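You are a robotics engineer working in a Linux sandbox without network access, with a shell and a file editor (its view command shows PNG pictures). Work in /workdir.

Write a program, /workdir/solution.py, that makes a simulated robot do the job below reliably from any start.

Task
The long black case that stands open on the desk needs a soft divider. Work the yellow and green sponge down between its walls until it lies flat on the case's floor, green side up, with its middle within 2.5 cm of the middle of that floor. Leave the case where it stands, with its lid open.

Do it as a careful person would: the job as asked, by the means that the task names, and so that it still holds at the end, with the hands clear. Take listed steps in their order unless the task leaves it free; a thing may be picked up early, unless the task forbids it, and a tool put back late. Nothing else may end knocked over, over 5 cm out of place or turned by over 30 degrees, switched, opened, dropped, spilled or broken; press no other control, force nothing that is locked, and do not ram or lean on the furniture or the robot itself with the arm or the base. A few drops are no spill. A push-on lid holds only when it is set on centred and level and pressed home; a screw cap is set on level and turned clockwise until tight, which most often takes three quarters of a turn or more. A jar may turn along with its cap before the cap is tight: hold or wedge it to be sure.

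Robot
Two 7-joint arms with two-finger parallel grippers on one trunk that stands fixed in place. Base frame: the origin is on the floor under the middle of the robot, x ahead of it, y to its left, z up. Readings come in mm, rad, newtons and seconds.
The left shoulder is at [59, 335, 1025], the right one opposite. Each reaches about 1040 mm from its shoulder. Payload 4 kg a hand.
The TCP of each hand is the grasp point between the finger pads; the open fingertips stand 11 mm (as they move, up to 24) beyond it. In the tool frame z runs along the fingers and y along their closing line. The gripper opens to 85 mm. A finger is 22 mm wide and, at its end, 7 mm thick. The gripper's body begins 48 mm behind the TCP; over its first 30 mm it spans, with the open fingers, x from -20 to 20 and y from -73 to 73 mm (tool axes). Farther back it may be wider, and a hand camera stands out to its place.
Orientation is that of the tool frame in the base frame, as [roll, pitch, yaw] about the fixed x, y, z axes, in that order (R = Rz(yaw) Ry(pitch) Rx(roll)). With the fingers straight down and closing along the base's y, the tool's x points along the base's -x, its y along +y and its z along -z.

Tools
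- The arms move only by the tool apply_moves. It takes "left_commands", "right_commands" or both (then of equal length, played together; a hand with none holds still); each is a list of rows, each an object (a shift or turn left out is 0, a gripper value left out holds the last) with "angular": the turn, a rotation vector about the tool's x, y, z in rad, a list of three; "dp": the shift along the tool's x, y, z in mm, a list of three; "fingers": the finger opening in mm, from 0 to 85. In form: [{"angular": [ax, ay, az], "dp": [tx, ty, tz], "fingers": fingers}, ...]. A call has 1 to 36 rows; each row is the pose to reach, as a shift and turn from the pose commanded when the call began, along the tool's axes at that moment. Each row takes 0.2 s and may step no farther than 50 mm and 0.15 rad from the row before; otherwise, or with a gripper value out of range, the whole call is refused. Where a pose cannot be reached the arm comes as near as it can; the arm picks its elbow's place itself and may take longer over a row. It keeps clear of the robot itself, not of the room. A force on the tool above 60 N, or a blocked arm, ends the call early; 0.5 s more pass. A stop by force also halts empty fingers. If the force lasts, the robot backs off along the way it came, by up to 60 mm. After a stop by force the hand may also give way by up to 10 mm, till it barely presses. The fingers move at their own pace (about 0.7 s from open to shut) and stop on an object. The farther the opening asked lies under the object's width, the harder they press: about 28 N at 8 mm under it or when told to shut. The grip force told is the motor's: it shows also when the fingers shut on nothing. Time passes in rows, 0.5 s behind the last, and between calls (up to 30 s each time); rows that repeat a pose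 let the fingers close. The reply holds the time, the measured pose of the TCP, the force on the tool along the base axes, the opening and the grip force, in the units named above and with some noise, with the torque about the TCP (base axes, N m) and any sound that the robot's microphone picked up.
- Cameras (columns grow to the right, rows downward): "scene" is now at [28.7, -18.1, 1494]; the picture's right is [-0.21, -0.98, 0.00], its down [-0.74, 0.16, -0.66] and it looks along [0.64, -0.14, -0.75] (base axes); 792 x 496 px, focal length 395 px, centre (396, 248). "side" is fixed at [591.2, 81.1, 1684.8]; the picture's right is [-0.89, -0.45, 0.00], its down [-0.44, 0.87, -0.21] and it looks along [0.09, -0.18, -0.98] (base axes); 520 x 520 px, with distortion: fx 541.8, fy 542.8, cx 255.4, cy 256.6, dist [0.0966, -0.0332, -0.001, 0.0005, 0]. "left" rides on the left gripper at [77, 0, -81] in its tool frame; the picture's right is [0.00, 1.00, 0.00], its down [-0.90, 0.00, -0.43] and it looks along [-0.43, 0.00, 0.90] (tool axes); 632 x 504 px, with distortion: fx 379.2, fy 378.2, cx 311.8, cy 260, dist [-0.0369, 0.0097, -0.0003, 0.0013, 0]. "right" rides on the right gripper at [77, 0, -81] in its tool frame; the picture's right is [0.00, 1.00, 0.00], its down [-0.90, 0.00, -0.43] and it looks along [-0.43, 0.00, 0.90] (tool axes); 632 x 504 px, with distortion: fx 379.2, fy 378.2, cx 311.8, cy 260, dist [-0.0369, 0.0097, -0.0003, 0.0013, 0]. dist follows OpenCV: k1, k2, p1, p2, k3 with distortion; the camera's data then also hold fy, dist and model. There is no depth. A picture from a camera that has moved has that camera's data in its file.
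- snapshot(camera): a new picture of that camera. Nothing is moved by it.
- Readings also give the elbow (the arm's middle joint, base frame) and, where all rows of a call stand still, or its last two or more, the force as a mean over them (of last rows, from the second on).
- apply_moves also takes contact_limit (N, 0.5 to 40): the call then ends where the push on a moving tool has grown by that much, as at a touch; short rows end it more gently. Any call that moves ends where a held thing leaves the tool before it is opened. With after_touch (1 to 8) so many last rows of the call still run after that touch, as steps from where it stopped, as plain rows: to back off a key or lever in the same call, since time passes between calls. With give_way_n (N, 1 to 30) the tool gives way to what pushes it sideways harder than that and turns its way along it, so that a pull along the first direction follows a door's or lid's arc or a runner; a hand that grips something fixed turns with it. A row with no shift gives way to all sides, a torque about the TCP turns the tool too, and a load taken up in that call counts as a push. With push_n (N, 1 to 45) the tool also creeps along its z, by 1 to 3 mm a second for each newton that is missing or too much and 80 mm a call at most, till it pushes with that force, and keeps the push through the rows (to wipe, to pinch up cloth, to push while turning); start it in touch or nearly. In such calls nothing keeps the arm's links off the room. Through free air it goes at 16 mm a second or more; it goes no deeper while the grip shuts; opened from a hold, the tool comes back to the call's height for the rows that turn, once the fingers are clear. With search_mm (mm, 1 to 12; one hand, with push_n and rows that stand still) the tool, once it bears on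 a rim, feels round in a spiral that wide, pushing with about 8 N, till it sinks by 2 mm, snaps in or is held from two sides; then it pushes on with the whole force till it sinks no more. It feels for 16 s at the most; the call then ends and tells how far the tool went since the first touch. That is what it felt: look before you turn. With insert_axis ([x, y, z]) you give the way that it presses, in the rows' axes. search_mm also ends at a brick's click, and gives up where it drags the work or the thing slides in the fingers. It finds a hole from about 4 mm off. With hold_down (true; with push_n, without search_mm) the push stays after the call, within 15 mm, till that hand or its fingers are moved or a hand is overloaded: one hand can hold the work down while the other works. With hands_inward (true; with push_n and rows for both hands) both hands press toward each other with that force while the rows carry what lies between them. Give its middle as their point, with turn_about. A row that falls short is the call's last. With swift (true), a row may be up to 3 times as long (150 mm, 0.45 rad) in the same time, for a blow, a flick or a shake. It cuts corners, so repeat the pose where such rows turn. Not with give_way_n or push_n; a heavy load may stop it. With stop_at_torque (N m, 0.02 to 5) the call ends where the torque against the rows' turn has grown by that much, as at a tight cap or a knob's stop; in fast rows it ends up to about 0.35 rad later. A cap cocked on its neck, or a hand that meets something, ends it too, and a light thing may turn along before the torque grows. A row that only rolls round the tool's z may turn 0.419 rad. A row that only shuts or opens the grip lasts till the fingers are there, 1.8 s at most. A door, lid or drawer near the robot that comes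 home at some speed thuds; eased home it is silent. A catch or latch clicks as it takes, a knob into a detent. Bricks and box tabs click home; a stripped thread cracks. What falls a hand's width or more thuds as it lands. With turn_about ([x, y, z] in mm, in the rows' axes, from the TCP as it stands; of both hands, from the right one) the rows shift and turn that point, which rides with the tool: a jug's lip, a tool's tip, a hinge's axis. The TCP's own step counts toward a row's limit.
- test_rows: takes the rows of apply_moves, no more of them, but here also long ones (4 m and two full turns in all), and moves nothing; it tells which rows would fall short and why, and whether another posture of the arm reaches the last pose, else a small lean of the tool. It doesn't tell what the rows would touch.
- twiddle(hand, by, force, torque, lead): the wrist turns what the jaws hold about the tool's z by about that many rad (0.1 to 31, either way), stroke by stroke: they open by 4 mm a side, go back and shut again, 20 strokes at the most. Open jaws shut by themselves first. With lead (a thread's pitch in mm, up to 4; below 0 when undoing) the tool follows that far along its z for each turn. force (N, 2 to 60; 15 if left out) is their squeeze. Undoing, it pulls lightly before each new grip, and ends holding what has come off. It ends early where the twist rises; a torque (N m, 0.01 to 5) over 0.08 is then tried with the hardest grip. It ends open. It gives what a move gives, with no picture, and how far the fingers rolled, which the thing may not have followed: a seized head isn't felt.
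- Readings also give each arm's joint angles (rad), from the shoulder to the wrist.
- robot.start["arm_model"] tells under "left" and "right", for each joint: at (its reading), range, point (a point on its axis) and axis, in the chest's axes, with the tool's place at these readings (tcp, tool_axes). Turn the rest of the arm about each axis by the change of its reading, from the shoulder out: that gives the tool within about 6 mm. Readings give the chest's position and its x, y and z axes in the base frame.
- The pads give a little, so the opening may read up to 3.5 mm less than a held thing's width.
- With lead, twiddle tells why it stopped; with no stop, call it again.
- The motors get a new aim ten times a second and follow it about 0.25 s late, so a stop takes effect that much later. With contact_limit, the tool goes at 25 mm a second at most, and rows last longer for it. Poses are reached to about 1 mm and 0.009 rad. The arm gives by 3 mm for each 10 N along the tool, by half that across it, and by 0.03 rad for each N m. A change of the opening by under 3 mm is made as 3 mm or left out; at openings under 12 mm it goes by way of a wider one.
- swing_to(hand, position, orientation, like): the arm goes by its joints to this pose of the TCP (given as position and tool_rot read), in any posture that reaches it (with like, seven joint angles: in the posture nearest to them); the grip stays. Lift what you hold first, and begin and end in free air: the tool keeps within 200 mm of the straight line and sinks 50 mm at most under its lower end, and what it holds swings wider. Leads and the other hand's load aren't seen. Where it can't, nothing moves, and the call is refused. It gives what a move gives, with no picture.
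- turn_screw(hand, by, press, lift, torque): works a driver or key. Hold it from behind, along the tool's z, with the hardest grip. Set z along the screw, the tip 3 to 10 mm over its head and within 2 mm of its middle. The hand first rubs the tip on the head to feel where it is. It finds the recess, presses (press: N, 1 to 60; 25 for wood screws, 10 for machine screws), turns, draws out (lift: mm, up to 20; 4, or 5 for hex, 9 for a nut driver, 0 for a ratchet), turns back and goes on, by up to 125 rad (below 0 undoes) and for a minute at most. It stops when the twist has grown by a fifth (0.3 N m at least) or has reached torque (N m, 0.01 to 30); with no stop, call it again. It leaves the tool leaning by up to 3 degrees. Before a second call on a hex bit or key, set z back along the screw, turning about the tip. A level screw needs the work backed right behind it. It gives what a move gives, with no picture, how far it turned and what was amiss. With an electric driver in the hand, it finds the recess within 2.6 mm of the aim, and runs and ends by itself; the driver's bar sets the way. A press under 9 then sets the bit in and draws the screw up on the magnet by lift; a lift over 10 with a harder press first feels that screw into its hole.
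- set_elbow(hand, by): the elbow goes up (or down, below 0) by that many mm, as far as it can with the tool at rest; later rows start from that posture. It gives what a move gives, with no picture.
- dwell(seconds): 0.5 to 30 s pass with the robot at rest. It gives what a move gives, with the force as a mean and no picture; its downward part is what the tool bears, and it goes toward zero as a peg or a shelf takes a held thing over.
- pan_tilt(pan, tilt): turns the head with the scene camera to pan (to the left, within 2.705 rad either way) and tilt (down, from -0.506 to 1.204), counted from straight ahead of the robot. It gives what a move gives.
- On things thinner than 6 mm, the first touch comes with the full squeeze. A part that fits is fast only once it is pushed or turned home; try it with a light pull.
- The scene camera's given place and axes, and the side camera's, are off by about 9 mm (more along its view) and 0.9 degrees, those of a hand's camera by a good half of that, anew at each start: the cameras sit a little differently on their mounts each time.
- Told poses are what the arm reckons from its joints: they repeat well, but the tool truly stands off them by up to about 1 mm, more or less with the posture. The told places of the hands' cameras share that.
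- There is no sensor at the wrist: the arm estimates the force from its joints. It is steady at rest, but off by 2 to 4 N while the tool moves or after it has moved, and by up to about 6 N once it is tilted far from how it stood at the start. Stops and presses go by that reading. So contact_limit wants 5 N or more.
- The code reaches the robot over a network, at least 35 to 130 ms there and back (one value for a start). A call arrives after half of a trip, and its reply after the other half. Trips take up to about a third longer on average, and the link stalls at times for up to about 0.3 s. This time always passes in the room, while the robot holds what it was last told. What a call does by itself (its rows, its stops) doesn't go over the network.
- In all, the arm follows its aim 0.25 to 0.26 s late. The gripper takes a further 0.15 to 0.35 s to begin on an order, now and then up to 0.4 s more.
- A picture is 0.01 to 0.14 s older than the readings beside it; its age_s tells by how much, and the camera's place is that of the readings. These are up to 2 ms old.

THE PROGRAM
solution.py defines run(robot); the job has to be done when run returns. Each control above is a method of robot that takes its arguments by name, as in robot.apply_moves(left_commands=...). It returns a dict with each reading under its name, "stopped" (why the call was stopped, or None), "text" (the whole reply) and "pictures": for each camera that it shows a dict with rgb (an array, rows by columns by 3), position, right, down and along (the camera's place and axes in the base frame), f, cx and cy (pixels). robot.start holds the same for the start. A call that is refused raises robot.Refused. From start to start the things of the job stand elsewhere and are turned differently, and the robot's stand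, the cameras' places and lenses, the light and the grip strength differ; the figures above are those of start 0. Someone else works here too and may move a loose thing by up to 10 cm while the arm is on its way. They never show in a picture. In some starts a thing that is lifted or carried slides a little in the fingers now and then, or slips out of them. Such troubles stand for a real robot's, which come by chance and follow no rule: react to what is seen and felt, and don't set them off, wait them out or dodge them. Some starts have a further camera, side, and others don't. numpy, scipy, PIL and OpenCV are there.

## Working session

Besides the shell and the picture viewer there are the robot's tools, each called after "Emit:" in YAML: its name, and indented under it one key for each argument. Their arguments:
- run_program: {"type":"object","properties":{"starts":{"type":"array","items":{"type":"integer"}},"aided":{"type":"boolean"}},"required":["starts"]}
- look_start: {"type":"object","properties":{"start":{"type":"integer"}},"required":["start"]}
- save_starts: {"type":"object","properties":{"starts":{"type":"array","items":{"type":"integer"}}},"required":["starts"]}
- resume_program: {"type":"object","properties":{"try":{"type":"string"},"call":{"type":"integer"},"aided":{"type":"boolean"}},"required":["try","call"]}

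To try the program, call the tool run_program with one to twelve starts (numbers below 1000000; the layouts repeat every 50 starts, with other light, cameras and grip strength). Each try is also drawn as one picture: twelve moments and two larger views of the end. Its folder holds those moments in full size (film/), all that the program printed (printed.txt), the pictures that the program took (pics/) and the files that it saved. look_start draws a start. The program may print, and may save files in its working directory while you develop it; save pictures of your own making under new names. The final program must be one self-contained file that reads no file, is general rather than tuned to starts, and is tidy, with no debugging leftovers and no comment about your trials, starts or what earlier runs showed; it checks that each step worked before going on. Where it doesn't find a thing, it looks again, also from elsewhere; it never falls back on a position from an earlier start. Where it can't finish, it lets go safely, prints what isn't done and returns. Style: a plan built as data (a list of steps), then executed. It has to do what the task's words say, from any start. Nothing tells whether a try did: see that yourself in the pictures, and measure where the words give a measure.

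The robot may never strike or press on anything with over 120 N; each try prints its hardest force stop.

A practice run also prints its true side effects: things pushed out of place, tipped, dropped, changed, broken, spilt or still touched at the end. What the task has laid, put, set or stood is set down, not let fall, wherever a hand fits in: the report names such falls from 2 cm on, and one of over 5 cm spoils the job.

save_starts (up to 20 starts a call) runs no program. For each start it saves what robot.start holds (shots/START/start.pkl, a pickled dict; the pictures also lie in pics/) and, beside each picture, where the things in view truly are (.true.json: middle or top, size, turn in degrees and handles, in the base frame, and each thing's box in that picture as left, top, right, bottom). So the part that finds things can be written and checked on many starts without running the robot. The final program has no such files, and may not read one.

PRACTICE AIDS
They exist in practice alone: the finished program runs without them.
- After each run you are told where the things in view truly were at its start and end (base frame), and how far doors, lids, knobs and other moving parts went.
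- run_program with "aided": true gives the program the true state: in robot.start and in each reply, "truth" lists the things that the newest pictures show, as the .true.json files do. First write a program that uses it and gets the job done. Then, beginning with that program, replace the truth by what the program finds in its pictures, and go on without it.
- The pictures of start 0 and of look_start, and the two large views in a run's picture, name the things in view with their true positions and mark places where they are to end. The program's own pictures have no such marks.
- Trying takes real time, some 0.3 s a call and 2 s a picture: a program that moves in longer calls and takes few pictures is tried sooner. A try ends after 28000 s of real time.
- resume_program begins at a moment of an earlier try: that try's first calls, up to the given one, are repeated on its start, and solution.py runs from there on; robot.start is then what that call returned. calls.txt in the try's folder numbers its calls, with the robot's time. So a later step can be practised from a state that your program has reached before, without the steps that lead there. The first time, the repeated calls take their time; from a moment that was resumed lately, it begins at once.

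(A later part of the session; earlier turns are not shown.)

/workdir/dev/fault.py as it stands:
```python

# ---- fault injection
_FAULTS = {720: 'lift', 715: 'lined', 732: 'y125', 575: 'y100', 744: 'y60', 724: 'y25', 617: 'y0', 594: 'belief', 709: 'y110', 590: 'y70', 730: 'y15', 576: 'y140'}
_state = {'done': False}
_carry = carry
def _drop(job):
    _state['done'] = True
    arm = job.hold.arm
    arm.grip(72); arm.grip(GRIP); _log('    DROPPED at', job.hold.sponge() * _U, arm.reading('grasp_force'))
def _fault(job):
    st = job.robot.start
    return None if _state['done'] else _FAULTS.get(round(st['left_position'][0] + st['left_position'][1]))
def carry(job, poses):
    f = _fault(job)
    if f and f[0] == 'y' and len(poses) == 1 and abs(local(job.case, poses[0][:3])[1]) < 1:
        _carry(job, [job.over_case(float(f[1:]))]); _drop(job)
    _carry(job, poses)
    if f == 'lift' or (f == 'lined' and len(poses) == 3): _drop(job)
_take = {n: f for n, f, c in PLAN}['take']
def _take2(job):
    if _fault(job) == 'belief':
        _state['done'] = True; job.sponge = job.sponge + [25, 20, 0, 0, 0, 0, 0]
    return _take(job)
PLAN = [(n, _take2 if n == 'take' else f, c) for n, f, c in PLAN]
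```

Emit:
run_program:
  starts: [0,5,7,9,19,1]
  aided: true

```text
start 0: the program ran to its end; ended at 161 s after 102 calls; force stops 0; side effects: none; picture: runs/017_start0/film.png
truly, at the start (base frame, mm): sponge middle [848.0, 89.0, 766.0]; microphone case inside top [800.0, -100.0, 755.0], turned -90.0 degrees; microphone case middle [800.0, -100.0, 776.0], turned -90.0 degrees
truly, at the end (base frame, mm): sponge middle [799.0, -98.0, 771.0]; microphone case inside top [799.0, -100.0, 755.0], turned -90.0 degrees
truly, parts that move: microphone case lid turns from 0 (shut) to 115 (open) degrees: 115 at the start, 115 to 115 on the way, 115 at the end; tape stop key slides from 0 (shut) to 4 (open) mm: -0 at the start, -0 to -0 on the way, -0 at the end
bring: the sponge is not in the hand
The sponge lies flat across the case, 2 mm from the middle of its floor.

start 5: the program ran to its end; ended at 513 s after 313 calls; force stops 0; side effects: mic case was pushed out of place; picture: runs/017_start5/film.png
truly, at the start (base frame, mm): sponge middle [779.0, 96.0, 766.0]; microphone case inside top [750.0, -100.0, 755.0], turned -90.0 degrees; microphone case middle [750.0, -100.0, 776.0], turned -90.0 degrees; microphone case lid middle [825.0, -100.0, 848.0], turned to 115.0 degrees (shut 0.0, open 115.0)
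truly, at the end (base frame, mm): sponge middle [792.0, 94.0, 766.0]; microphone case inside top [787.0, -175.0, 755.0], turned -124.0 degrees; microphone case lid middle [849.0, -216.0, 848.0], turned to 115.0 degrees (shut 0.0, open 115.0); microphone case middle [787.0, -175.0, 776.0], turned -124.0 degrees
truly, parts that move: microphone case lid turns from 0 (shut) to 115 (open) degrees: 115 at the start, 115 to 115 on the way, 115 at the end; tape stop key slides from 0 (shut) to 4 (open) mm: -0 at the start, -0 to -0 on the way, -0 at the end; headphone level knob turns from 0 (shut) to 270 (open) degrees: 0 at the start, 0 to 0 on the way, 0 at the end; top grey drawer unit drawer slides from 0 (shut) to 455 (open) mm: 0 at the start, 0 to 0 on the way, 0 at the end
bring: the left hand fell short of its aim
bring: the left hand fell short of its aim
bring: the right hand fell short of its aim
bring: the right hand fell short of its aim
bring: the right hand fell short of its aim
bring: the right hand fell short of its aim
bring: the left hand fell short of its aim
bring: the right hand fell short of its aim
bring: the right hand fell short of its aim
Not done: the job stopped at the step 'bring', with the hands let go.

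start 7: the program ran to its end; ended at 81 s after 51 calls; force stops 0; side effects: sponge tipped; mic case was pushed out of place; sponge was let fall 4 cm into its place; picture: runs/017_start7/film.png
truly, at the start (base frame, mm): sponge middle [738.0, 208.0, 766.0]; microphone case inside top [750.0, -50.0, 755.0], turned -90.0 degrees; microphone case middle [750.0, -50.0, 776.0], turned -90.0 degrees; microphone case lid middle [825.0, -50.0, 848.0], turned to 115.0 degrees (shut 0.0, open 115.0)
truly, at the end (base frame, mm): sponge middle [802.0, 5.0, 783.0]; microphone case inside top [752.0, -148.0, 755.0], turned -116.0 degrees; microphone case lid middle [819.0, -181.0, 848.0], turned to 115.0 degrees (shut 0.0, open 115.0); microphone case middle [752.0, -148.0, 776.0], turned -116.0 degrees; microfibre cloth middle [820.0, -549.0, 753.0], its own corners [[655.0, -380.0, 753.0], [653.0, -703.0, 754.0], [976.0, -712.0, 753.0], [978.0, -389.0, 755.0]], 100% lying open
truly, parts that move: microphone case lid turns from 0 (shut) to 115 (open) degrees: 115 at the start, 115 to 115 on the way, 115 at the end; tape stop key slides from 0 (shut) to 4 (open) mm: -0 at the start, -0 to -0 on the way, -0 at the end; tape play key slides from 0 (shut) to 4 (open) mm: -0 at the start, -0 to -0 on the way, -0 at the end
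wedge: the sponge is not in the hand
survey: the sponge's green side is nowhere to be seen
Not done: the job stopped at the step 'survey', with the hands let go.

start 9: the program ran to its end; ended at 176 s after 117 calls; force stops 0; side effects: none; picture: runs/017_start9/film.png
truly, at the start (base frame, mm): sponge middle [728.0, 130.0, 766.0]; microphone case inside top [750.0, -50.0, 755.0], turned -90.0 degrees; microphone case middle [750.0, -50.0, 776.0], turned -90.0 degrees; microphone case lid middle [825.0, -50.0, 848.0], turned to 115.0 degrees (shut 0.0, open 115.0)
truly, at the end (base frame, mm): sponge middle [759.0, -51.0, 771.0]; microphone case inside top [759.0, -54.0, 755.0], turned -94.0 degrees; microfibre cloth middle [820.0, -549.0, 753.0], its own corners [[655.0, -380.0, 753.0], [653.0, -703.0, 754.0], [976.0, -712.0, 753.0], [978.0, -389.0, 755.0]], 100% lying open
truly, parts that move: microphone case lid turns from 0 (shut) to 115 (open) degrees: 115 at the start, 115 to 115 on the way, 115 at the end; headphone level knob turns from 0 (shut) to 270 (open) degrees: 0 at the start, 0 to 0 on the way, 0 at the end
wedge: the sponge sits badly in the hand
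The sponge lies flat across the case, 4 mm from the middle of its floor.

start 19: the program ran to its end; ended at 325 s after 217 calls; force stops 0; side effects: sponge tipped; mic case was pushed out of place; picture: runs/017_start19/film.png
truly, at the start (base frame, mm): sponge middle [765.0, 123.0, 766.0]; microphone case inside top [800.0, -100.0, 755.0], turned -90.0 degrees; microphone case middle [800.0, -100.0, 776.0], turned -90.0 degrees; microphone case lid middle [875.0, -100.0, 848.0], turned to 115.0 degrees (shut 0.0, open 115.0)
truly, at the end (base frame, mm): sponge middle [853.0, -107.0, 814.0]; microphone case inside top [819.0, -168.0, 755.0], turned -114.0 degrees; microphone case middle [819.0, -168.0, 776.0], turned -114.0 degrees; microphone case lid middle [888.0, -198.0, 848.0], turned to 115.0 degrees (shut 0.0, open 115.0)
truly, parts that move: microphone case lid turns from 0 (shut) to 115 (open) degrees: 115 at the start, 115 to 115 on the way, 115 at the end; tape stop key slides from 0 (shut) to 4 (open) mm: -0 at the start, -0 to -0 on the way, -0 at the end; headphone level knob turns from 0 (shut) to 270 (open) degrees: 0 at the start, 0 to 0 on the way, 0 at the end
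wedge: the sponge sits badly in the hand
measure: the sponge is not where it was seen
measure: the sponge is not where it was seen
measure: the sponge is not where it was seen
measure: the sponge is not where it was seen
measure: the sponge is not where it was seen
measure: the sponge is not where it was seen
measure: the sponge is not where it was seen
measure: the sponge is not where it was seen
Not done: the job stopped at the step 'measure', with the hands let go.

start 1: the program ran to its end; ended at 133 s after 90 calls; force stops 0; side effects: none; picture: runs/017_start1/film.png
truly, at the start (base frame, mm): sponge middle [802.0, 162.0, 766.0]; microphone case inside top [850.0, -100.0, 755.0], turned -90.0 degrees
truly, at the end (base frame, mm): sponge middle [849.0, -98.0, 771.0]; microphone case inside top [849.0, -101.0, 755.0], turned -91.0 degrees
truly, parts that move: microphone case lid turns from 0 (shut) to 115 (open) degrees: 115 at the start, 115 to 115 on the way, 115 at the end; tape stop key slides from 0 (shut) to 4 (open) mm: -0 at the start, -0 to -0 on the way, -0 at the end; tape play key slides from 0 (shut) to 4 (open) mm: -0 at the start, -0 to -0 on the way, -0 at the end; top grey drawer unit drawer slides from 0 (shut) to 455 (open) mm: 0 at the start, 0 to 0 on the way, 0 at the end
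wedge: the sponge is not in the hand
The sponge lies flat across the case, 5 mm from the middle of its floor.
```

```bash
cd /workdir && for s in 5 7 19; do echo "=== $s"; head -70 runs/017_start$s/log.txt; done
```

```text
=== 5
ready t=0
    TRUE sponge [779.0, 96.0, 766.0] 782.0
    TRUE case [750.0, -100.0, 755.0] -90.0
survey t=15
    fit_case [777.7 -98.1 750.    0.    0.    0.   96. ] 0.97 948
    TRUE sponge [779.0, 96.0, 766.0] 782.0
    TRUE case [750.0, -100.0, 755.0] -90.0
measure t=16
    mount_shift [-5.2 -4.7  3.7] 0.77
    mount_shift [-5.3 -4.4  3.5] 0.99
    fit_case [ 749.9 -101.6  750.3    0.3    0.     0.    96. ] 0.99 759
    fit_sponge [778.9  95.  782.3   0.2   0.    0.   96. ] 1.00 308
    TRUE sponge [779.0, 96.0, 766.0] 782.0
    TRUE case [750.0, -100.0, 755.0] -90.0
take t=32
    fit_sponge [778.7  96.1 782.3  -0.1   0.    0.   96. ] 0.97 308
    fit_sponge [778.7  96.3 782.3  -0.    0.    0.   96. ] 0.80 208
    fit_sponge [780.9  96.4 797.7   0.5  -0.    0.1  96. ] 0.90 102
    check_hold [ 1.4  0.1 -4.8  0.2  0.   0.   0. ]
    hold left 25 [-5.1  0.   0. ] 4.7
    TRUE sponge [781.0, 96.0, 779.0] 797.0
    TRUE case [750.0, -100.0, 755.0] -90.0
bring t=42
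    fit_sponge [748.   96.2 848.3   0.4  -0.   -0.1  96. ] 0.92 102
    check_hold [ 1.8  0.4 -6.   0.2  0.   0.   0. ]
    case_has_left False
    case_has_left False
!! Setback('the left hand fell short of its aim')
    hold left 25 [-5.1  0.   0. ] 5.3
    TRUE sponge [822.0, -47.0, 831.0] 849.0
    TRUE case [763.0, -159.0, 755.0] -110.0
survey t=64
    fit_case [ 791.3 -158.7  750.3  -19.8    0.     0.    96. ] 1.00 948
    TRUE sponge [780.0, 96.0, 766.0] 782.0
    TRUE case [763.0, -159.0, 755.0] -110.0
measure t=68
    fit_case [ 762.4 -160.4  750.1  -19.7    0.     0.    96. ] 1.00 756
    fit_sponge [780.1  94.6 782.1   0.1   0.    0.   96. ] 1.00 308
    TRUE sponge [780.0, 96.0, 766.0] 782.0
    TRUE case [763.0, -159.0, 755.0] -110.0
take t=81
    fit_sponge [780.   95.6 782.1  -0.1   0.    0.   96. ] 0.97 308
    fit_sponge [779.9  95.8 782.1  -0.    0.    0.   96. ] 0.90 210
    fit_sponge [782.2  95.9 798.1   0.8  -0.1  -0.2  96. ] 0.90 102
    check_hold [ 1.7 -0.1 -3.9  0.5  0.   0.   0. ]
    hold left 29 [-5.8  0.   0. ] 6.0
    TRUE sponge [783.0, 95.0, 780.0] 798.0
    TRUE case [763.0, -159.0, 755.0] -110.0
bring t=92
    fit_sponge [781.9  95.3 850.5 -19.9   0.2   0.4  96. ] 0.92 100
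    check_hold [ 1.3 -0.4 -4.3  0.   0.   0.   0. ]
    case_has_left False
    case_has_left False
!! Setback('the left hand fell short of its aim')
    hold left 29 [-5.8  0.   0. ] 5.7
    TRUE sponge [832.0, -103.0, 832.0] 850.0
    TRUE case [780.0, -171.0, 755.0] -120.0
survey t=115
    fit_case [ 809.1 -169.2  750.1  -29.9    0.     0.    96. ] 1.00 948
    TRUE sponge [782.0, 95.0, 766.0] 782.0
    TRUE case [780.0, -171.0, 755.0] -120.0
measure t=119
    fit_case [ 778.9 -171.2  750.5  -29.5    0.     0.    96. ] 0.93 759
    fit_case [ 779.  -171.3  750.1  -29.6    0.     0.    96. ] 0.98 609
    fit_sponge [781.5  94.7 782.1   0.1   0.    0.   96. ] 1.00 308
    TRUE sponge [782.0, 95.0, 766.0] 782.0
    TRUE case [780.0, -171.0, 755.0] -120.0
take t=137
    mount_shift [ 4.4  6.4 -0.5] 0.50
    mount_shift [ 4.1  5.5 -1.6] 0.94
=== 7
ready t=0
    TRUE sponge [738.0, 208.0, 766.0] 782.0
    TRUE case [750.0, -50.0, 755.0] -90.0
survey t=15
    fit_case [757.2 -32.6 750.    0.8   0.    0.   96. ] 0.95 948
    TRUE sponge [738.0, 208.0, 766.0] 782.0
    TRUE case [750.0, -50.0, 755.0] -90.0
measure t=16
    mount_shift [ 4.5  1.9 15.1] 0.51
    mount_shift [ 5.3  1.6 13.1] 0.96
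    fit_case [749.3 -49.2 749.    0.2   0.    0.   96. ] 0.99 567
    fit_sponge [737.1 208.9 781.    0.4   0.    0.   96. ] 1.00 308
    TRUE sponge [738.0, 208.0, 766.0] 782.0
    TRUE case [750.0, -50.0, 755.0] -90.0
take t=31
    fit_sponge [737.3 208.2 781.    0.2   0.    0.   96. ] 1.00 308
    fit_sponge [737.7 207.9 781.    0.2   0.    0.   96. ] 0.92 204
    fit_sponge [740.7 208.2 794.9   0.9   0.4  -0.1  96. ] 0.88 102
    check_hold [ 2.3  0.1 -5.8  0.4  0.   0.   0. ]
    hold left 25 [-5.1  0.   0. ] 6.4
    TRUE sponge [741.0, 208.0, 778.0] 797.0
    TRUE case [750.0, -50.0, 755.0] -90.0
bring t=42
    fit_sponge [740.7 207.9 847.3   0.4   0.   -0.   96. ] 0.83 104
    check_hold [ 3.   0.  -6.2  0.3  0.   0.   0. ]
    case_has_left False
    case_has_left False
    DROPPED at [809.3 -48.7 852.    0.3  -0.3   0.3  96. ] 0.1
    hold left 25 [-5.1  0.   0. ] 0.0
    TRUE sponge [802.0, 5.0, 783.0] 815.0
    TRUE case [752.0, -148.0, 755.0] -116.0
wedge t=52
    fit_sponge [746.4 -48.9 853.2   0.3   0.1   0.2  96. ] 0.00 98
!! Setback('the sponge is not in the hand')
    hold left 25 [-5.1  0.   0. ] 0.0
    TRUE sponge [802.0, 5.0, 783.0] 815.0
    TRUE case [752.0, -148.0, 755.0] -116.0
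survey t=56
    fit_case [ 761.2 -131.5  749.   -25.2    0.     0.    96. ] 1.00 948
!! Setback("the sponge's green side is nowhere to be seen")
    TRUE sponge [802.0, 5.0, 783.0] 815.0
    TRUE case [752.0, -148.0, 755.0] -116.0
=== 19
ready t=0
    TRUE sponge [765.0, 123.0, 766.0] 782.0
    TRUE case [800.0, -100.0, 755.0] -90.0
survey t=15
    fit_case [800.8 -97.1 750.    0.6   0.    0.   96. ] 0.76 948
    TRUE sponge [765.0, 123.0, 766.0] 782.0
    TRUE case [800.0, -100.0, 755.0] -90.0
measure t=16
    mount_shift [-5.2  5.4  7.5] 0.49
    mount_shift [-6.1  4.8  6.4] 0.95
    fit_case [ 800.2 -101.9  751.     0.8    0.     0.    96. ] 0.99 546
    fit_sponge [765.6 121.6 783.    0.7   0.    0.   96. ] 1.00 308
    TRUE sponge [765.0, 123.0, 766.0] 782.0
    TRUE case [800.0, -100.0, 755.0] -90.0
take t=31
    fit_sponge [765.6 122.3 783.    0.5   0.    0.   96. ] 1.00 308
    fit_sponge [765.  122.7 783.    0.5   0.    0.   96. ] 0.94 216
    fit_sponge [766.6 123.2 799.5   1.    0.2   0.   96. ] 0.92 98
    check_hold [ 1.4 -0.  -4.6  0.5  0.   0.   0. ]
    hold right 30 [-6.  0.  0.] 5.4
    TRUE sponge [766.0, 124.0, 780.0] 799.0
    TRUE case [800.0, -100.0, 755.0] -90.0
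bring t=43
    fit_sponge [766.1 123.6 850.1   1.    0.1  -0.4  96. ] 0.92 98
    check_hold [ 0.9  0.2 -4.3  0.3  0.   0.   0. ]
    case_has_left False
    case_has_left False
    DROPPED at [ 910.1 -100.2  855.6    1.    -0.1    0.2   96. ] 2.6
    hold right 30 [-6.  0.  0.] 1.5
    TRUE sponge [804.0, -100.0, 817.0] 844.0
    TRUE case [785.0, -178.0, 755.0] -103.0
wedge t=54
    fit_sponge [ 797.3 -101.7  853.8    0.6   -0.1    0.1   96. ] 0.00 90
!! Setback('the sponge sits badly in the hand')
    hold right 30 [-6.  0.  0.] 1.5
    TRUE sponge [804.0, -100.0, 817.0] 844.0
    TRUE case [785.0, -178.0, 755.0] -103.0
survey t=71
    fit_case [ 820.7 -164.2  751.   -22.6    0.     0.    96. ] 0.76 948
    TRUE sponge [853.0, -107.0, 814.0] 868.0
    TRUE case [819.0, -168.0, 755.0] -114.0
measure t=95
    fit_case [ 819.4 -169.2  751.   -23.3    0.     0.    96. ] 0.94 567
!! Setback('the sponge is not where it was seen')
    TRUE sponge [853.0, -107.0, 814.0] 868.0
    TRUE case [819.0, -168.0, 755.0] -114.0
survey t=103
    fit_case [ 820.7 -164.1  751.   -22.5    0.     0.    96. ] 0.75 948
    TRUE sponge [853.0, -107.0, 814.0] 868.0
    TRUE case [819.0, -168.0, 755.0] -114.0
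measure t=127
    fit_case [ 819.4 -169.5  751.2  -23.3    0.     0.    96. ] 0.94 564
!! Setback('the sponge is not where it was seen')
    TRUE sponge [853.0, -107.0, 814.0] 868.0
    TRUE case [819.0, -168.0, 755.0] -114.0
survey t=134
    fit_case [ 820.6 -164.3  751.2  -22.5    0.     0.    96. ] 0.75 948
    TRUE sponge [853.0, -107.0, 814.0] 868.0
    TRUE case [819.0, -168.0, 755.0] -114.0
measure t=158
    fit_case [ 819.7 -169.4  751.1  -23.3    0.     0.    96. ] 0.94 567
!! Setback('the sponge is not where it was seen')
    TRUE sponge [853.0, -107.0, 814.0] 868.0
    TRUE case [819.0, -168.0, 755.0] -114.0
survey t=165
    fit_case [ 820.6 -164.2  751.1  -22.6    0.     0.    96. ] 0.76 948
    TRUE sponge [853.0, -107.0, 814.0] 868.0
    TRUE case [819.0, -168.0, 755.0] -114.0
measure t=189
    fit_case [ 819.6 -169.4  751.1  -23.3    0.     0.    96. ] 0.95 567
```

View /workdir/runs/017_start7/film.png

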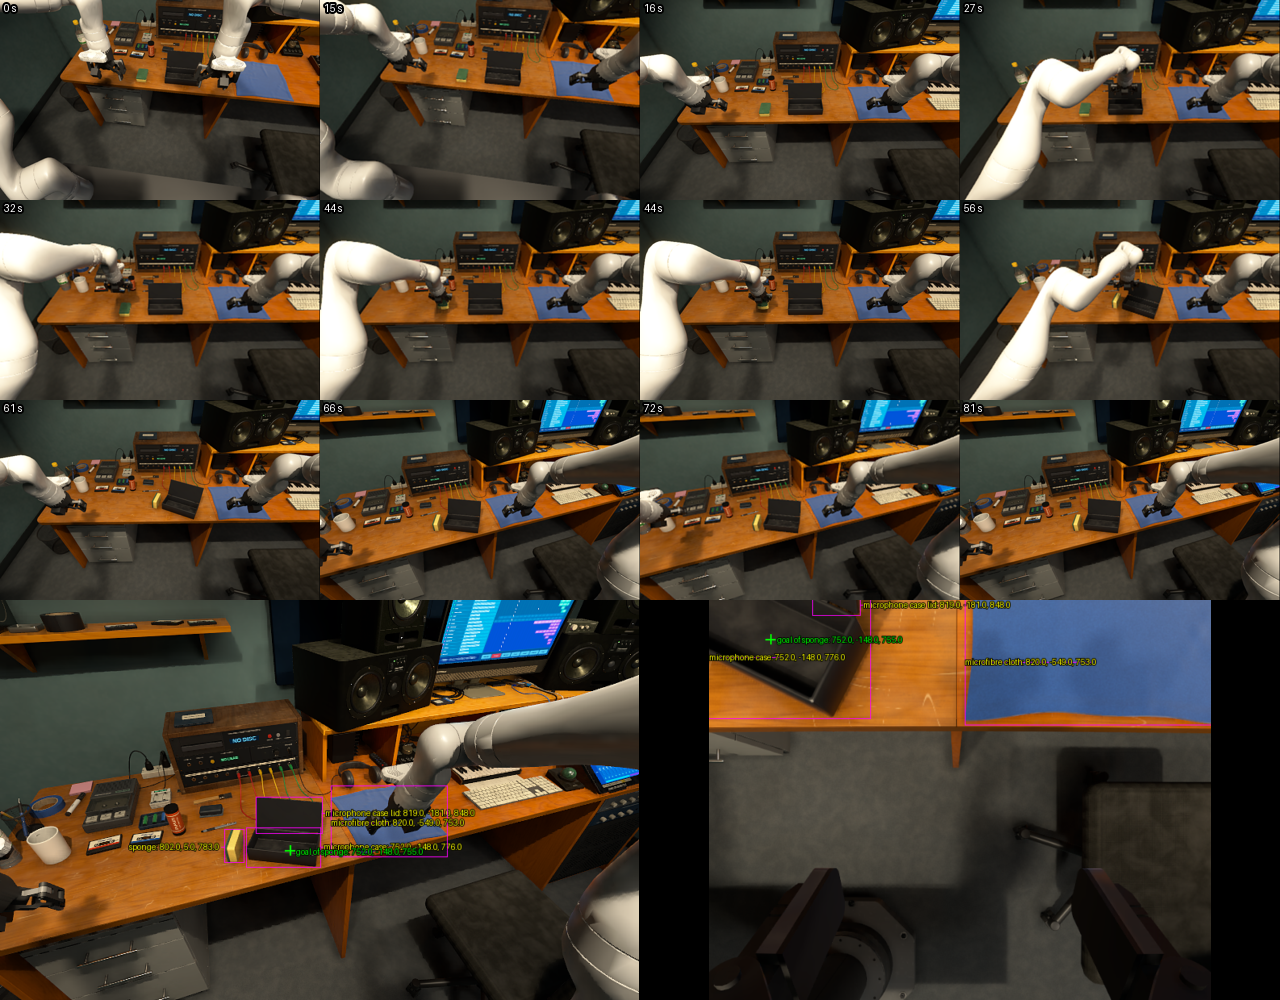

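```bash
cd /workdir && sed -i "s/job.over_case(float(f\[1:\]))/job.over_case(FORE, float(f[1:]))/" dev/fault.py && grep -n over_case dev/fault.py && cat dev/p1.py dev/p2.py dev/dbg.py dev/fault.py > solution.py && python -c "import solution; print('ok')"
```

```text
16:        _carry(job, [job.over_case(FORE, float(f[1:]))]); _drop(job)
ok
```

Emit:
run_program:
  starts: [5,7,9,19,1,10]
  aided: true

```text
start 5: the program ran to its end; ended at 323 s after 210 calls; force stops 0; side effects: none; picture: runs/018_start5/film.png
truly, at the start (base frame, mm): sponge middle [779.0, 96.0, 766.0]; microphone case inside top [750.0, -100.0, 755.0], turned -90.0 degrees; microphone case middle [750.0, -100.0, 776.0], turned -90.0 degrees; microphone case lid middle [825.0, -100.0, 848.0], turned to 115.0 degrees (shut 0.0, open 115.0)
truly, at the end (base frame, mm): sponge middle [755.0, -98.0, 771.0]; microphone case inside top [755.0, -100.0, 755.0], turned -90.0 degrees; microphone case middle [755.0, -100.0, 776.0], turned -90.0 degrees; microphone case lid middle [829.0, -100.0, 848.0], turned to 115.0 degrees (shut 0.0, open 115.0)
truly, parts that move: microphone case lid turns from 0 (shut) to 115 (open) degrees: 115 at the start, 115 to 115 on the way, 115 at the end; tape stop key slides from 0 (shut) to 4 (open) mm: -0 at the start, -0 to -0 on the way, -0 at the end; tape play key slides from 0 (shut) to 4 (open) mm: -0 at the start, -0 to -0 on the way, -0 at the end; tape rewind key slides from 0 (shut) to 4 (open) mm: -0 at the start, -0 to -0 on the way, -0 at the end; cassette lid turns from 0 (shut) to 100 (open) degrees: -0 at the start, -0 to -0 on the way, -0 at the end; first bay spring contact slides from 0 (shut) to 3 (open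) mm: -0 at the start, -0 to -0 on the way, -0 at the end; second bay spring contact slides from 0 (shut) to 3 (open) mm: -0 at the start, -0 to -0 on the way, -0 at the end
wedge: the sponge is not in the hand
measure: the sponge is not where it was seen
measure: the sponge is not where it was seen
measure: the sponge is not where it was seen
measure: the sponge is not where it was seen
The sponge lies flat across the case, 3 mm from the middle of its floor.

start 7: the program ran to its end; ended at 181 s after 123 calls; force stops 0; side effects: none; picture: runs/018_start7/film.png
truly, at the start (base frame, mm): sponge middle [738.0, 208.0, 766.0]; microphone case inside top [750.0, -50.0, 755.0], turned -90.0 degrees; microphone case middle [750.0, -50.0, 776.0], turned -90.0 degrees; microphone case lid middle [825.0, -50.0, 848.0], turned to 115.0 degrees (shut 0.0, open 115.0)
truly, at the end (base frame, mm): sponge middle [755.0, -47.0, 771.0]; microphone case inside top [755.0, -50.0, 755.0], turned -90.0 degrees; microfibre cloth middle [820.0, -549.0, 753.0], its own corners [[655.0, -380.0, 753.0], [653.0, -703.0, 754.0], [976.0, -712.0, 753.0], [978.0, -389.0, 755.0]], 100% lying open
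truly, parts that move: microphone case lid turns from 0 (shut) to 115 (open) degrees: 115 at the start, 115 to 115 on the way, 115 at the end; tape stop key slides from 0 (shut) to 4 (open) mm: -0 at the start, -0 to -0 on the way, -0 at the end; tape play key slides from 0 (shut) to 4 (open) mm: -0 at the start, -0 to -0 on the way, -0 at the end
wedge: the sponge is not in the hand
press: the sponge's green face could not be measured
The sponge lies flat across the case, 4 mm from the middle of its floor.

start 9: the program ran to its end; ended at 105 s after 66 calls; force stops 0; side effects: sponge tipped; sponge on the floor; sponge was dropped, not set down; picture: runs/018_start9/film.png
truly, at the start (base frame, mm): sponge middle [728.0, 130.0, 766.0]; microphone case inside top [750.0, -50.0, 755.0], turned -90.0 degrees; microphone case middle [750.0, -50.0, 776.0], turned -90.0 degrees; microphone case lid middle [825.0, -50.0, 848.0], turned to 115.0 degrees (shut 0.0, open 115.0)
truly, at the end (base frame, mm): sponge middle [544.0, 147.0, 16.0]; microphone case inside top [745.0, -52.0, 755.0], turned -89.0 degrees; microfibre cloth middle [820.0, -549.0, 753.0], its own corners [[655.0, -380.0, 753.0], [653.0, -703.0, 754.0], [976.0, -712.0, 753.0], [978.0, -389.0, 755.0]], 100% lying open
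truly, parts that move: microphone case lid turns from 0 (shut) to 115 (open) degrees: 115 at the start, 115 to 115 on the way, 115 at the end
press: the sponge is not where it was expected
survey: the sponge's green side is nowhere to be seen
Not done: the job stopped at the step 'survey', with the hands let go.

start 19: the program ran to its end; ended at 154 s after 101 calls; force stops 0; side effects: none; picture: runs/018_start19/film.png
truly, at the start (base frame, mm): sponge middle [765.0, 123.0, 766.0]; microphone case inside top [800.0, -100.0, 755.0], turned -90.0 degrees; microphone case middle [800.0, -100.0, 776.0], turned -90.0 degrees; microphone case lid middle [875.0, -100.0, 848.0], turned to 115.0 degrees (shut 0.0, open 115.0)
truly, at the end (base frame, mm): sponge middle [805.0, -100.0, 771.0]; microphone case inside top [805.0, -100.0, 755.0], turned -90.0 degrees
truly, parts that move: microphone case lid turns from 0 (shut) to 115 (open) degrees: 115 at the start, 115 to 115 on the way, 115 at the end; tape stop key slides from 0 (shut) to 4 (open) mm: -0 at the start, -0 to -0 on the way, -0 at the end
wedge: the sponge is not in the hand
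The sponge lies flat across the case, 2 mm from the middle of its floor.

start 1: the program ran to its end; ended at 136 s after 92 calls; force stops 0; side effects: none; picture: runs/018_start1/film.png
truly, at the start (base frame, mm): sponge middle [802.0, 162.0, 766.0]; microphone case inside top [850.0, -100.0, 755.0], turned -90.0 degrees
truly, at the end (base frame, mm): sponge middle [855.0, -84.0, 771.0]; microphone case inside top [855.0, -100.0, 755.0], turned -91.0 degrees
truly, parts that move: microphone case lid turns from 0 (shut) to 115 (open) degrees: 115 at the start, 115 to 115 on the way, 115 at the end; tape stop key slides from 0 (shut) to 4 (open) mm: -0 at the start, -0 to -0 on the way, -0 at the end; tape play key slides from 0 (shut) to 4 (open) mm: -0 at the start, -0 to -0 on the way, -0 at the end; top grey drawer unit drawer slides from 0 (shut) to 455 (open) mm: 0 at the start, 0 to 0 on the way, 0 at the end
wedge: the sponge is not in the hand
The sponge lies flat across the case, 16 mm from the middle of its floor.

start 10: the program ran to its end; ended at 158 s after 108 calls; force stops 0; side effects: none; picture: runs/018_start10/film.png
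truly, at the start (base frame, mm): sponge middle [860.0, 54.0, 766.0]; microphone case inside top [850.0, -150.0, 755.0], turned -90.0 degrees
truly, at the end (base frame, mm): sponge middle [854.0, -151.0, 771.0]; microphone case inside top [854.0, -150.0, 755.0], turned -90.0 degrees
truly, parts that move: microphone case lid turns from 0 (shut) to 115 (open) degrees: 115 at the start, 115 to 115 on the way, 115 at the end; headphone level knob turns from 0 (shut) to 270 (open) degrees: 0 at the start, 0 to 0 on the way, 0 at the end; desktop rack power switch turns from -12 (shut) to 12 (open) degrees: 12 at the start, 12 to 12 on the way, 12 at the end; tape stop key slides from 0 (shut) to 4 (open) mm: -0 at the start, -0 to -0 on the way, -0 at the end
wedge: the sponge is not in the hand
The sponge lies flat across the case, 1 mm from the middle of its floor.
```

```bash
cd /workdir && for s in 9 5 7; do echo "=== $s"; sed -n '20,110p' runs/018_start$s/log.txt; done; cat runs/018_start9/calls.txt | cut -c1-200 | sed -n '30,70p'
```

```text
=== 9
    hold left 25 [-5.1  0.   0. ] 5.6
    TRUE sponge [731.0, 129.0, 780.0] 798.0
    TRUE case [750.0, -50.0, 755.0] -90.0
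bring t=43
    fit_sponge [730.9 128.7 849.3  -0.4  -0.4   0.2  96. ] 0.90 104
    check_hold [ 3.1 -0.2 -4.2 -0.1  0.   0.   0. ]
    case_has_left False
    case_has_left False
    DROPPED at [748.  -24.5 855.   -0.2   0.3  -0.3  96. ] 1.5
    hold left 25 [-5.1  0.   0. ] 1.2
    TRUE sponge [751.0, -44.0, 816.0] 833.0
    TRUE case [750.0, -50.0, 755.0] -90.0
wedge t=52
    fit_sponge [748.2 -44.3 840.8   1.5  -0.3   0.2  96. ] 1.00 100
    check_hold [  0.    4.7 -12.2   1.    0.    0.    0. ]
    fit_case [749.9 -49.9 749.5   0.1   0.    0.   96. ] 0.99 267
    case_has_left False
    fit_sponge [747.9 -50.8 840.9  -0.4   0.2   0.2  96. ] 0.96 102
    check_hold [  0.5   4.2 -12.2   0.6   0.    0.    0. ]
    fit_case [749.9 -50.1 749.5   0.1   0.    0.   96. ] 0.98 264
    case_has_left False
    TRUE sponge [741.0, -55.0, 903.0] 941.0
    TRUE case [745.0, -52.0, 755.0] -89.0
press t=64
    mount_shift [ 3.6 -3.4 -2.5] 0.49
    mount_shift [ 3.4 -3.6 -2.8] 1.00
    fit_case [746.9 -50.9 750.8   1.2   0.    0.   96. ] 0.89 615
!! Setback('the sponge is not where it was expected')
    TRUE sponge [512.0, 368.0, 969.0] 1007.0
    TRUE case [745.0, -52.0, 755.0] -89.0
survey t=78
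    fit_case [771.7 -43.3 750.8   0.5   0.    0.   96. ] 0.96 948
!! Setback("the sponge's green side is nowhere to be seen")
    TRUE sponge [544.0, 147.0, 16.0] 32.0
    TRUE case [745.0, -52.0, 755.0] -89.0
=== 5
    hold left 25 [-5.1  0.   0. ] 5.0
    TRUE sponge [780.0, 95.0, 780.0] 798.0
    TRUE case [750.0, -100.0, 755.0] -90.0
bring t=43
    fit_sponge [748.   94.7 850.4   0.2   0.    0.1  96. ] 0.92 102
    check_hold [ 1.6 -0.3 -3.8 -0.1  0.   0.   0. ]
    case_has_left False
    case_has_left False
    DROPPED at [747.   -1.  854.6   0.3   0.    0.1  96. ] 1.1
    hold left 25 [-5.1  0.   0. ] 0.0
    TRUE sponge [745.0, -37.0, 794.0] 834.0
    TRUE case [750.0, -100.0, 755.0] -90.0
wedge t=53
    fit_sponge [ 747.9 -102.2  854.7    0.3    0.    -0.3   96. ] 0.00 114
!! Setback('the sponge is not in the hand')
    hold left 25 [-5.1  0.   0. ] 0.0
    TRUE sponge [745.0, -37.0, 794.0] 834.0
    TRUE case [750.0, -100.0, 755.0] -90.0
survey t=56
    fit_case [777.1 -97.9 750.1  -0.1   0.    0.   96. ] 0.97 948
    TRUE sponge [745.0, -37.0, 794.0] 834.0
    TRUE case [750.0, -100.0, 755.0] -90.0
measure t=65
    fit_case [ 750.3 -102.   749.9    0.3    0.     0.    96. ] 0.91 756
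!! Setback('the sponge is not where it was seen')
    TRUE sponge [745.0, -37.0, 794.0] 834.0
    TRUE case [750.0, -100.0, 755.0] -90.0
survey t=78
    fit_case [778.1 -97.9 749.9  -0.1   0.    0.   96. ] 0.97 948
    TRUE sponge [745.0, -37.0, 794.0] 834.0
    TRUE case [750.0, -100.0, 755.0] -90.0
measure t=88
    fit_case [ 750.1 -101.8  749.9    0.3    0.     0.    96. ] 0.93 759
!! Setback('the sponge is not where it was seen')
    TRUE sponge [745.0, -37.0, 794.0] 834.0
    TRUE case [750.0, -100.0, 755.0] -90.0
survey t=100
    fit_case [777.7 -98.1 749.9   0.    0.    0.   96. ] 0.97 948
    TRUE sponge [745.0, -37.0, 794.0] 834.0
    TRUE case [750.0, -100.0, 755.0] -90.0
measure t=109
    fit_case [ 750.  -101.7  749.9    0.3    0.     0.    96. ] 0.93 750
!! Setback('the sponge is not where it was seen')
    TRUE sponge [745.0, -37.0, 794.0] 834.0
    TRUE case [750.0, -100.0, 755.0] -90.0
survey t=121
    fit_case [777.6 -98.1 749.9   0.1   0.    0.   96. ] 0.97 948
    TRUE sponge [745.0, -37.0, 794.0] 834.0
    TRUE case [750.0, -100.0, 755.0] -90.0
measure t=131
    fit_case [ 749.7 -101.6  749.3    0.3    0.     0.    96. ] 0.92 750
!! Setback('the sponge is not where it was seen')
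    TRUE sponge [745.0, -37.0, 794.0] 834.0
    TRUE case [750.0, -100.0, 755.0] -90.0
survey t=143
    fit_case [778.  -98.1 749.3  -0.    0.    0.   96. ] 0.97 948
    TRUE sponge [745.0, -37.0, 794.0] 834.0
    TRUE case [750.0, -100.0, 755.0] -90.0
measure t=157
    mount_shift [ 4.2  6.  -1.2] 0.96
    fit_case [749.3 -99.  749.6   0.2   0.    0.   96. ] 0.88 738
    fit_sponge [745.4 -37.8 781.6   8.7   0.    0.   96. ] 0.65 308
    fit_sponge [753.  -35.3 807.2   5.8  35.3  -0.   95.6] 1.00 584
    TRUE sponge [745.0, -37.0, 794.0] 834.0
    TRUE case [750.0, -100.0, 755.0] -90.0
shift t=171
    TRUE sponge [747.0, -99.0, 794.0] 832.0
    TRUE case [750.0, -100.0, 755.0] -90.0
press t=187
    fit_case [748.9 -99.  749.5   0.3   0.    0.   96. ] 0.88 546
    fit_sponge [739.8 -97.7 816.4   0.   33.8  -0.7 130.7] 0.51 594
    fit_case [749.2 -99.6 749.5   0.3   0.    0.   96. ] 0.88 408
    fit_case [754.7 -99.3 749.5   0.1   0.    0.   96. ] 0.81 453
    fit_case [754.1 -99.1 749.5   0.2   0.    0.   96. ] 0.99 405
    fit_case [754.5 -99.7 749.5   0.2   0.    0.   96. ] 0.81 450
    fit_case [753.6 -98.7 749.5   0.2   0.    0.   96. ] 0.99 549
    fit_sponge [750.8 -96.6 788.9  -0.2   1.2  -3.2  93.6] 0.90 624
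    fit_case [754.1 -99.2 749.5   0.2   0.    0.   96. ] 0.99 411
    fit_case [754.5 -99.6 749.5   0.2   0.    0.   96. ] 0.92 447
    fit_case [753.7 -99.4 749.5   0.2   0.    0.   96. ] 0.98 399
    fit_case [754.4 -99.5 749.5   0.2   0.    0.   96. ] 0.86 444
    fit_case [753.6 -99.  749.5   0.2   0.    0.   96. ] 0.99 546
    fit_sponge [751.5 -96.8 788.8  -0.1   1.3  -2.7  93. ] 0.86 624
    fit_case [753.8 -99.2 749.5   0.3   0.    0.   96. ] 0.99 417
    fit_case [754.6 -99.4 749.5   0.2   0.    0.   96. ] 0.81 453
    fit_case [753.9 -99.4 749.5   0.2   0.    0.   96. ] 0.99 408
    fit_case [754.4 -99.3 749.5   0.2   0.    0.   96. ] 0.83 447
    fit_case [753.5 -98.9 749.4   0.2   0.    0.   96. ] 1.00 549
    fit_sponge [751.1 -96.6 787.9  -0.3   1.1  -2.2  93.6] 0.93 624
    TRUE sponge [755.0, -98.0, 771.0] 787.0
    TRUE case [755.0, -100.0, 755.0] -90.0
=== 7
    hold left 25 [-5.1  0.   0. ] 5.7
    TRUE sponge [741.0, 208.0, 778.0] 797.0
    TRUE case [750.0, -50.0, 755.0] -90.0
bring t=42
    fit_sponge [740.  208.7 847.4   0.3   0.2  -0.1  96. ] 0.84 102
    check_hold [ 2.7 -0.1 -5.7  0.2  0.   0.   0. ]
    case_has_left False
    case_has_left False
    DROPPED at [746.6  10.1 853.2   0.2  -0.2  -0.1  96. ] 0.1
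    hold left 25 [-5.1  0.   0. ] 0.0
    TRUE sponge [747.0, 11.0, 794.0] 832.0
    TRUE case [750.0, -50.0, 755.0] -90.0
wedge t=52
    fit_sponge [747.  -48.6 852.5   0.2  -0.2  -0.1  96. ] 0.00 96
!! Setback('the sponge is not in the hand')
    hold left 25 [-5.1  0.   0. ] 0.0
    TRUE sponge [747.0, 11.0, 794.0] 832.0
    TRUE case [750.0, -50.0, 755.0] -90.0
survey t=55
    fit_case [758.1 -32.6 748.9   0.8   0.    0.   96. ] 0.95 948
    TRUE sponge [747.0, 11.0, 794.0] 832.0
    TRUE case [750.0, -50.0, 755.0] -90.0
measure t=68
    fit_case [749.2 -48.8 749.1   0.2   0.    0.   96. ] 0.88 564
    fit_sponge [745.5   9.2 781.1   4.1   0.    0.   96. ] 0.71 308
    fit_sponge [755.   11.5 805.5   0.5  35.3   1.   97.2] 1.00 604
    TRUE sponge [747.0, 11.0, 794.0] 832.0
    TRUE case [750.0, -50.0, 755.0] -90.0
shift t=77
    TRUE sponge [747.0, -47.0, 793.0] 832.0
    TRUE case [750.0, -50.0, 755.0] -90.0
press t=93
    mount_shift [-1.   0.1  7.6] 0.85
    fit_case [748.2 -48.9 749.5  -0.    0.    0.   96. ] 0.82 591
    fit_sponge [765.  -36.6 822.4 -15.1   2.2 -44.6  38.2] 0.36 632
!! Setback("the sponge's green face could not be measured")
    TRUE sponge [747.0, -47.0, 793.0] 832.0
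    TRUE case [750.0, -50.0, 755.0] -90.0
survey t=105
    fit_case [757.7 -32.6 749.5   0.8   0.    0.   96. ] 0.95 948
    TRUE sponge [747.0, -47.0, 793.0] 832.0
    TRUE case [750.0, -50.0, 755.0] -90.0
measure t=118
    fit_case [748.3 -48.9 749.6  -0.    0.    0.   96. ] 0.81 561
    fit_sponge [745.7 -49.1 781.6   5.2   0.    0.   96. ] 0.67 308
    fit_sponge [755.1 -45.9 807.1   1.3  34.4   0.3  95.6] 1.00 594
    TRUE sponge [747.0, -47.0, 793.0] 832.0
    TRUE case [750.0, -50.0, 755.0] -90.0
press t=131
    fit_case [748.5 -48.9 749.5  -0.1   0.    0.   96. ] 0.85 591
    fit_sponge [749.  -45.8 810.2   1.3  35.   -0.9  54.7] 0.59 632
    fit_case [748.6 -49.1 749.5   0.    0.    0.   96. ] 0.75 426
    fit_case [754.8 -49.9 749.5  -0.3   0.    0.   96. ] 0.55 426
    fit_case [753.5 -49.4 749.5  -0.1   0.    0.   96. ] 0.88 426
    fit_case [754.7 -49.8 749.5  -0.3   0.    0.   96. ] 0.52 423
    fit_case [753.1 -49.2 749.4  -0.2   0.    0.   96. ] 0.93 597
    fit_sponge [751.  -46.1 788.3   0.4   1.   -0.7  93.9] 0.94 624
    TRUE sponge [755.0, -47.0, 771.0] 787.0
    TRUE case [755.0, -50.0, 755.0] -90.0
withdraw t=177
    TRUE sponge [755.0, -47.0, 771.0] 787.0
    TRUE case [755.0, -50.0, 755.0] -90.0
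30 50.8 s apply_moves
31 52.2 s apply_moves
32 52.3 s snapshot
33 53.6 s apply_moves
34 53.7 s snapshot
35 57.6 s apply_moves
36 60.1 s apply_moves
37 62.5 s apply_moves
38 63.7 s apply_moves
39 67.5 s apply_moves
40 70.5 s apply_moves
41 70.6 s snapshot
42 72.9 s apply_moves
43 73.0 s snapshot
44 75.0 s apply_moves
45 76.2 s apply_moves
46 76.3 s snapshot
47 78.0 s apply_moves
48 78.1 s snapshot
49 79.3 s apply_moves
50 82.3 s apply_moves
51 83.5 s pan_tilt
52 83.6 s snapshot
53 87.6 s pan_tilt
54 87.7 s snapshot
55 89.2 s pan_tilt
56 89.3 s snapshot
57 92.4 s apply_moves
58 92.5 s snapshot
59 95.1 s apply_moves
60 95.2 s snapshot
61 97.2 s apply_moves
62 100.2 s apply_moves
63 100.4 s snapshot
64 103.0 s apply_moves
65 103.1 s snapshot
66 105.1 s apply_moves
```

View /workdir/runs/018_start9/film.png

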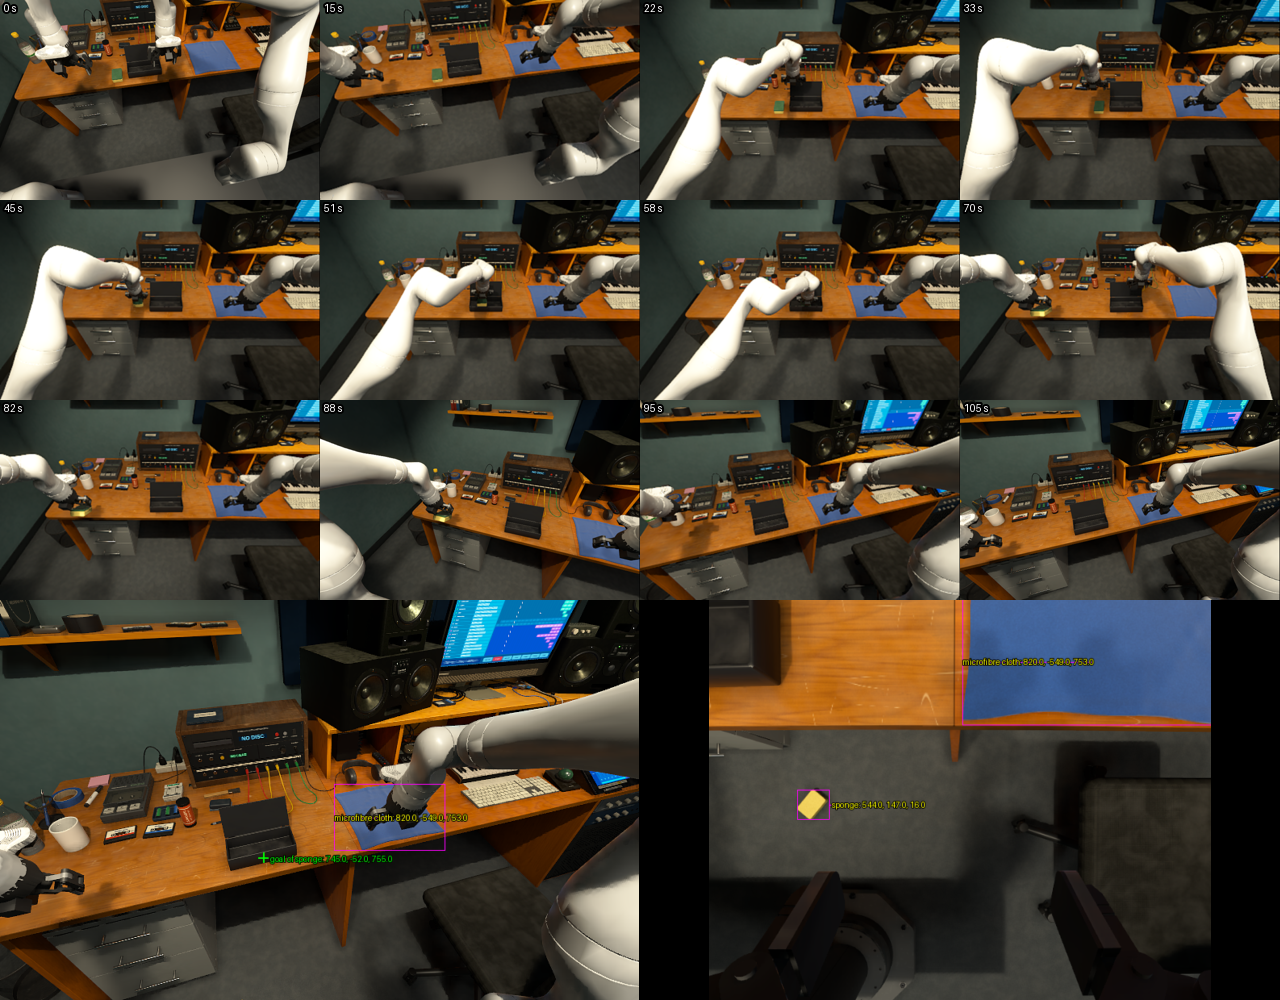

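```bash
cd /workdir && ls runs/018_start5/pics | grep png | tr '\n' ' '; echo; cat dev/mont.py; grep -n snapshot runs/018_start5/calls.txt | head -40 | tr '\n' ';'
```

```text
000_left.png 000_right.png 000_scene.png 000_side.png 006_scene.png 009_left.png 011_left.png 015_left.png 018_left.png 023_left.png 026_left.png 030_left.png 034_left.png 035_scene.png 041_left.png 047_scene.png 049_scene.png 054_left.png 059_left.png 064_scene.png 066_scene.png 070_left.png 075_left.png 080_scene.png 082_scene.png 085_left.png 090_left.png 095_scene.png 097_scene.png 100_left.png 105_left.png 110_scene.png 112_scene.png 114_scene.png 116_left.png 120_right.png 123_right.png 126_right.png 128_right.png 143_right.png 146_right.png 149_right.png 155_right.png 160_right.png 167_right.png 176_right.png 178_right.png 181_right.png 187_right.png 192_right.png 198_right.png 207_right.png 209_right.png 212_right.png 217_right.png 223_right.png 229_right.png 237_right.png 239_right.png 
import sys,glob
from PIL import Image, ImageDraw
def mont(files,out,cols=3,w=632,gamma=1.0,crop=None):
    ims=[Image.open(f).convert('RGB') for f in files]
    if crop: ims=[i.crop(crop) for i in ims]
    ims=[i.resize((w,int(w*i.height/i.width)),Image.LANCZOS) for i in ims]
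    h=max(i.height for i in ims); rows=(len(ims)+cols-1)//cols
    W=Image.new('RGB',(w*cols,h*rows))
    for k,(i,f) in enumerate(zip(ims,files)):
        if gamma!=1: i=i.point(lambda v:255*(v/255)**gamma)
        ImageDraw.Draw(i).text((3,3),'/'.join(f.split('/')[-3::2]),fill=(255,255,0))
        W.paste(i,((k%cols)*w,(k//cols)*h))
    W.save(out)
if __name__=='__main__':
    import argparse
    a=argparse.ArgumentParser(); a.add_argument('f',nargs='+'); a.add_argument('-c',type=int,default=3); a.add_argument('-w',type=int,default=632); a.add_argument('-g',type=float,default=1); a.add_argument('-o',default='/tmp/m.png'); a.add_argument('--crop',type=int,nargs=4)
    a=a.parse_args(); mont(a.f,a.o,a.c,a.w,a.g,a.crop)
4:4 16.1 s snapshot;6:6 22.0 s snapshot;8:8 24.4 s snapshot;11:11 27.5 s snapshot;14:14 31.3 s snapshot;18:18 35.6 s snapshot;20:20 38.8 s snapshot;24:24 42.7 s snapshot;27:27 45.9 s snapshot;28:28 46.0 s snapshot;33:33 52.9 s snapshot;38:38 61.5 s snapshot;40:40 65.1 s snapshot;44:44 71.7 s snapshot;48:48 78.1 s snapshot;52:52 84.5 s snapshot;54:54 87.8 s snapshot;57:57 93.2 s snapshot;61:61 99.6 s snapshot;65:65 106.0 s snapshot;67:67 109.4 s snapshot;70:70 114.8 s snapshot;74:74 121.1 s snapshot;78:78 127.5 s snapshot;80:80 130.9 s snapshot;83:83 136.3 s snapshot;87:87 142.8 s snapshot;91:91 149.3 s snapshot;93:93 152.7 s snapshot;95:95 154.3 s snapshot;97:97 157.4 s snapshot;100:100 163.6 s snapshot;103:103 166.8 s snapshot;106:106 169.8 s snapshot;108:108 171.4 s snapshot;121:121 191.0 s snapshot;123:123 192.8 s snapshot;126:126 196.2 s snapshot;131:131 204.2 s snapshot;136:136 212.1 s snapshot;
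```

```bash
cd /workdir && P=runs/018_start5/pics; python dev/mont.py $P/054_left.png $P/059_left.png $P/123_right.png $P/126_right.png $P/143_right.png $P/146_right.png -c 3 -w 500 -g 0.6
```

```text
(no output)
```

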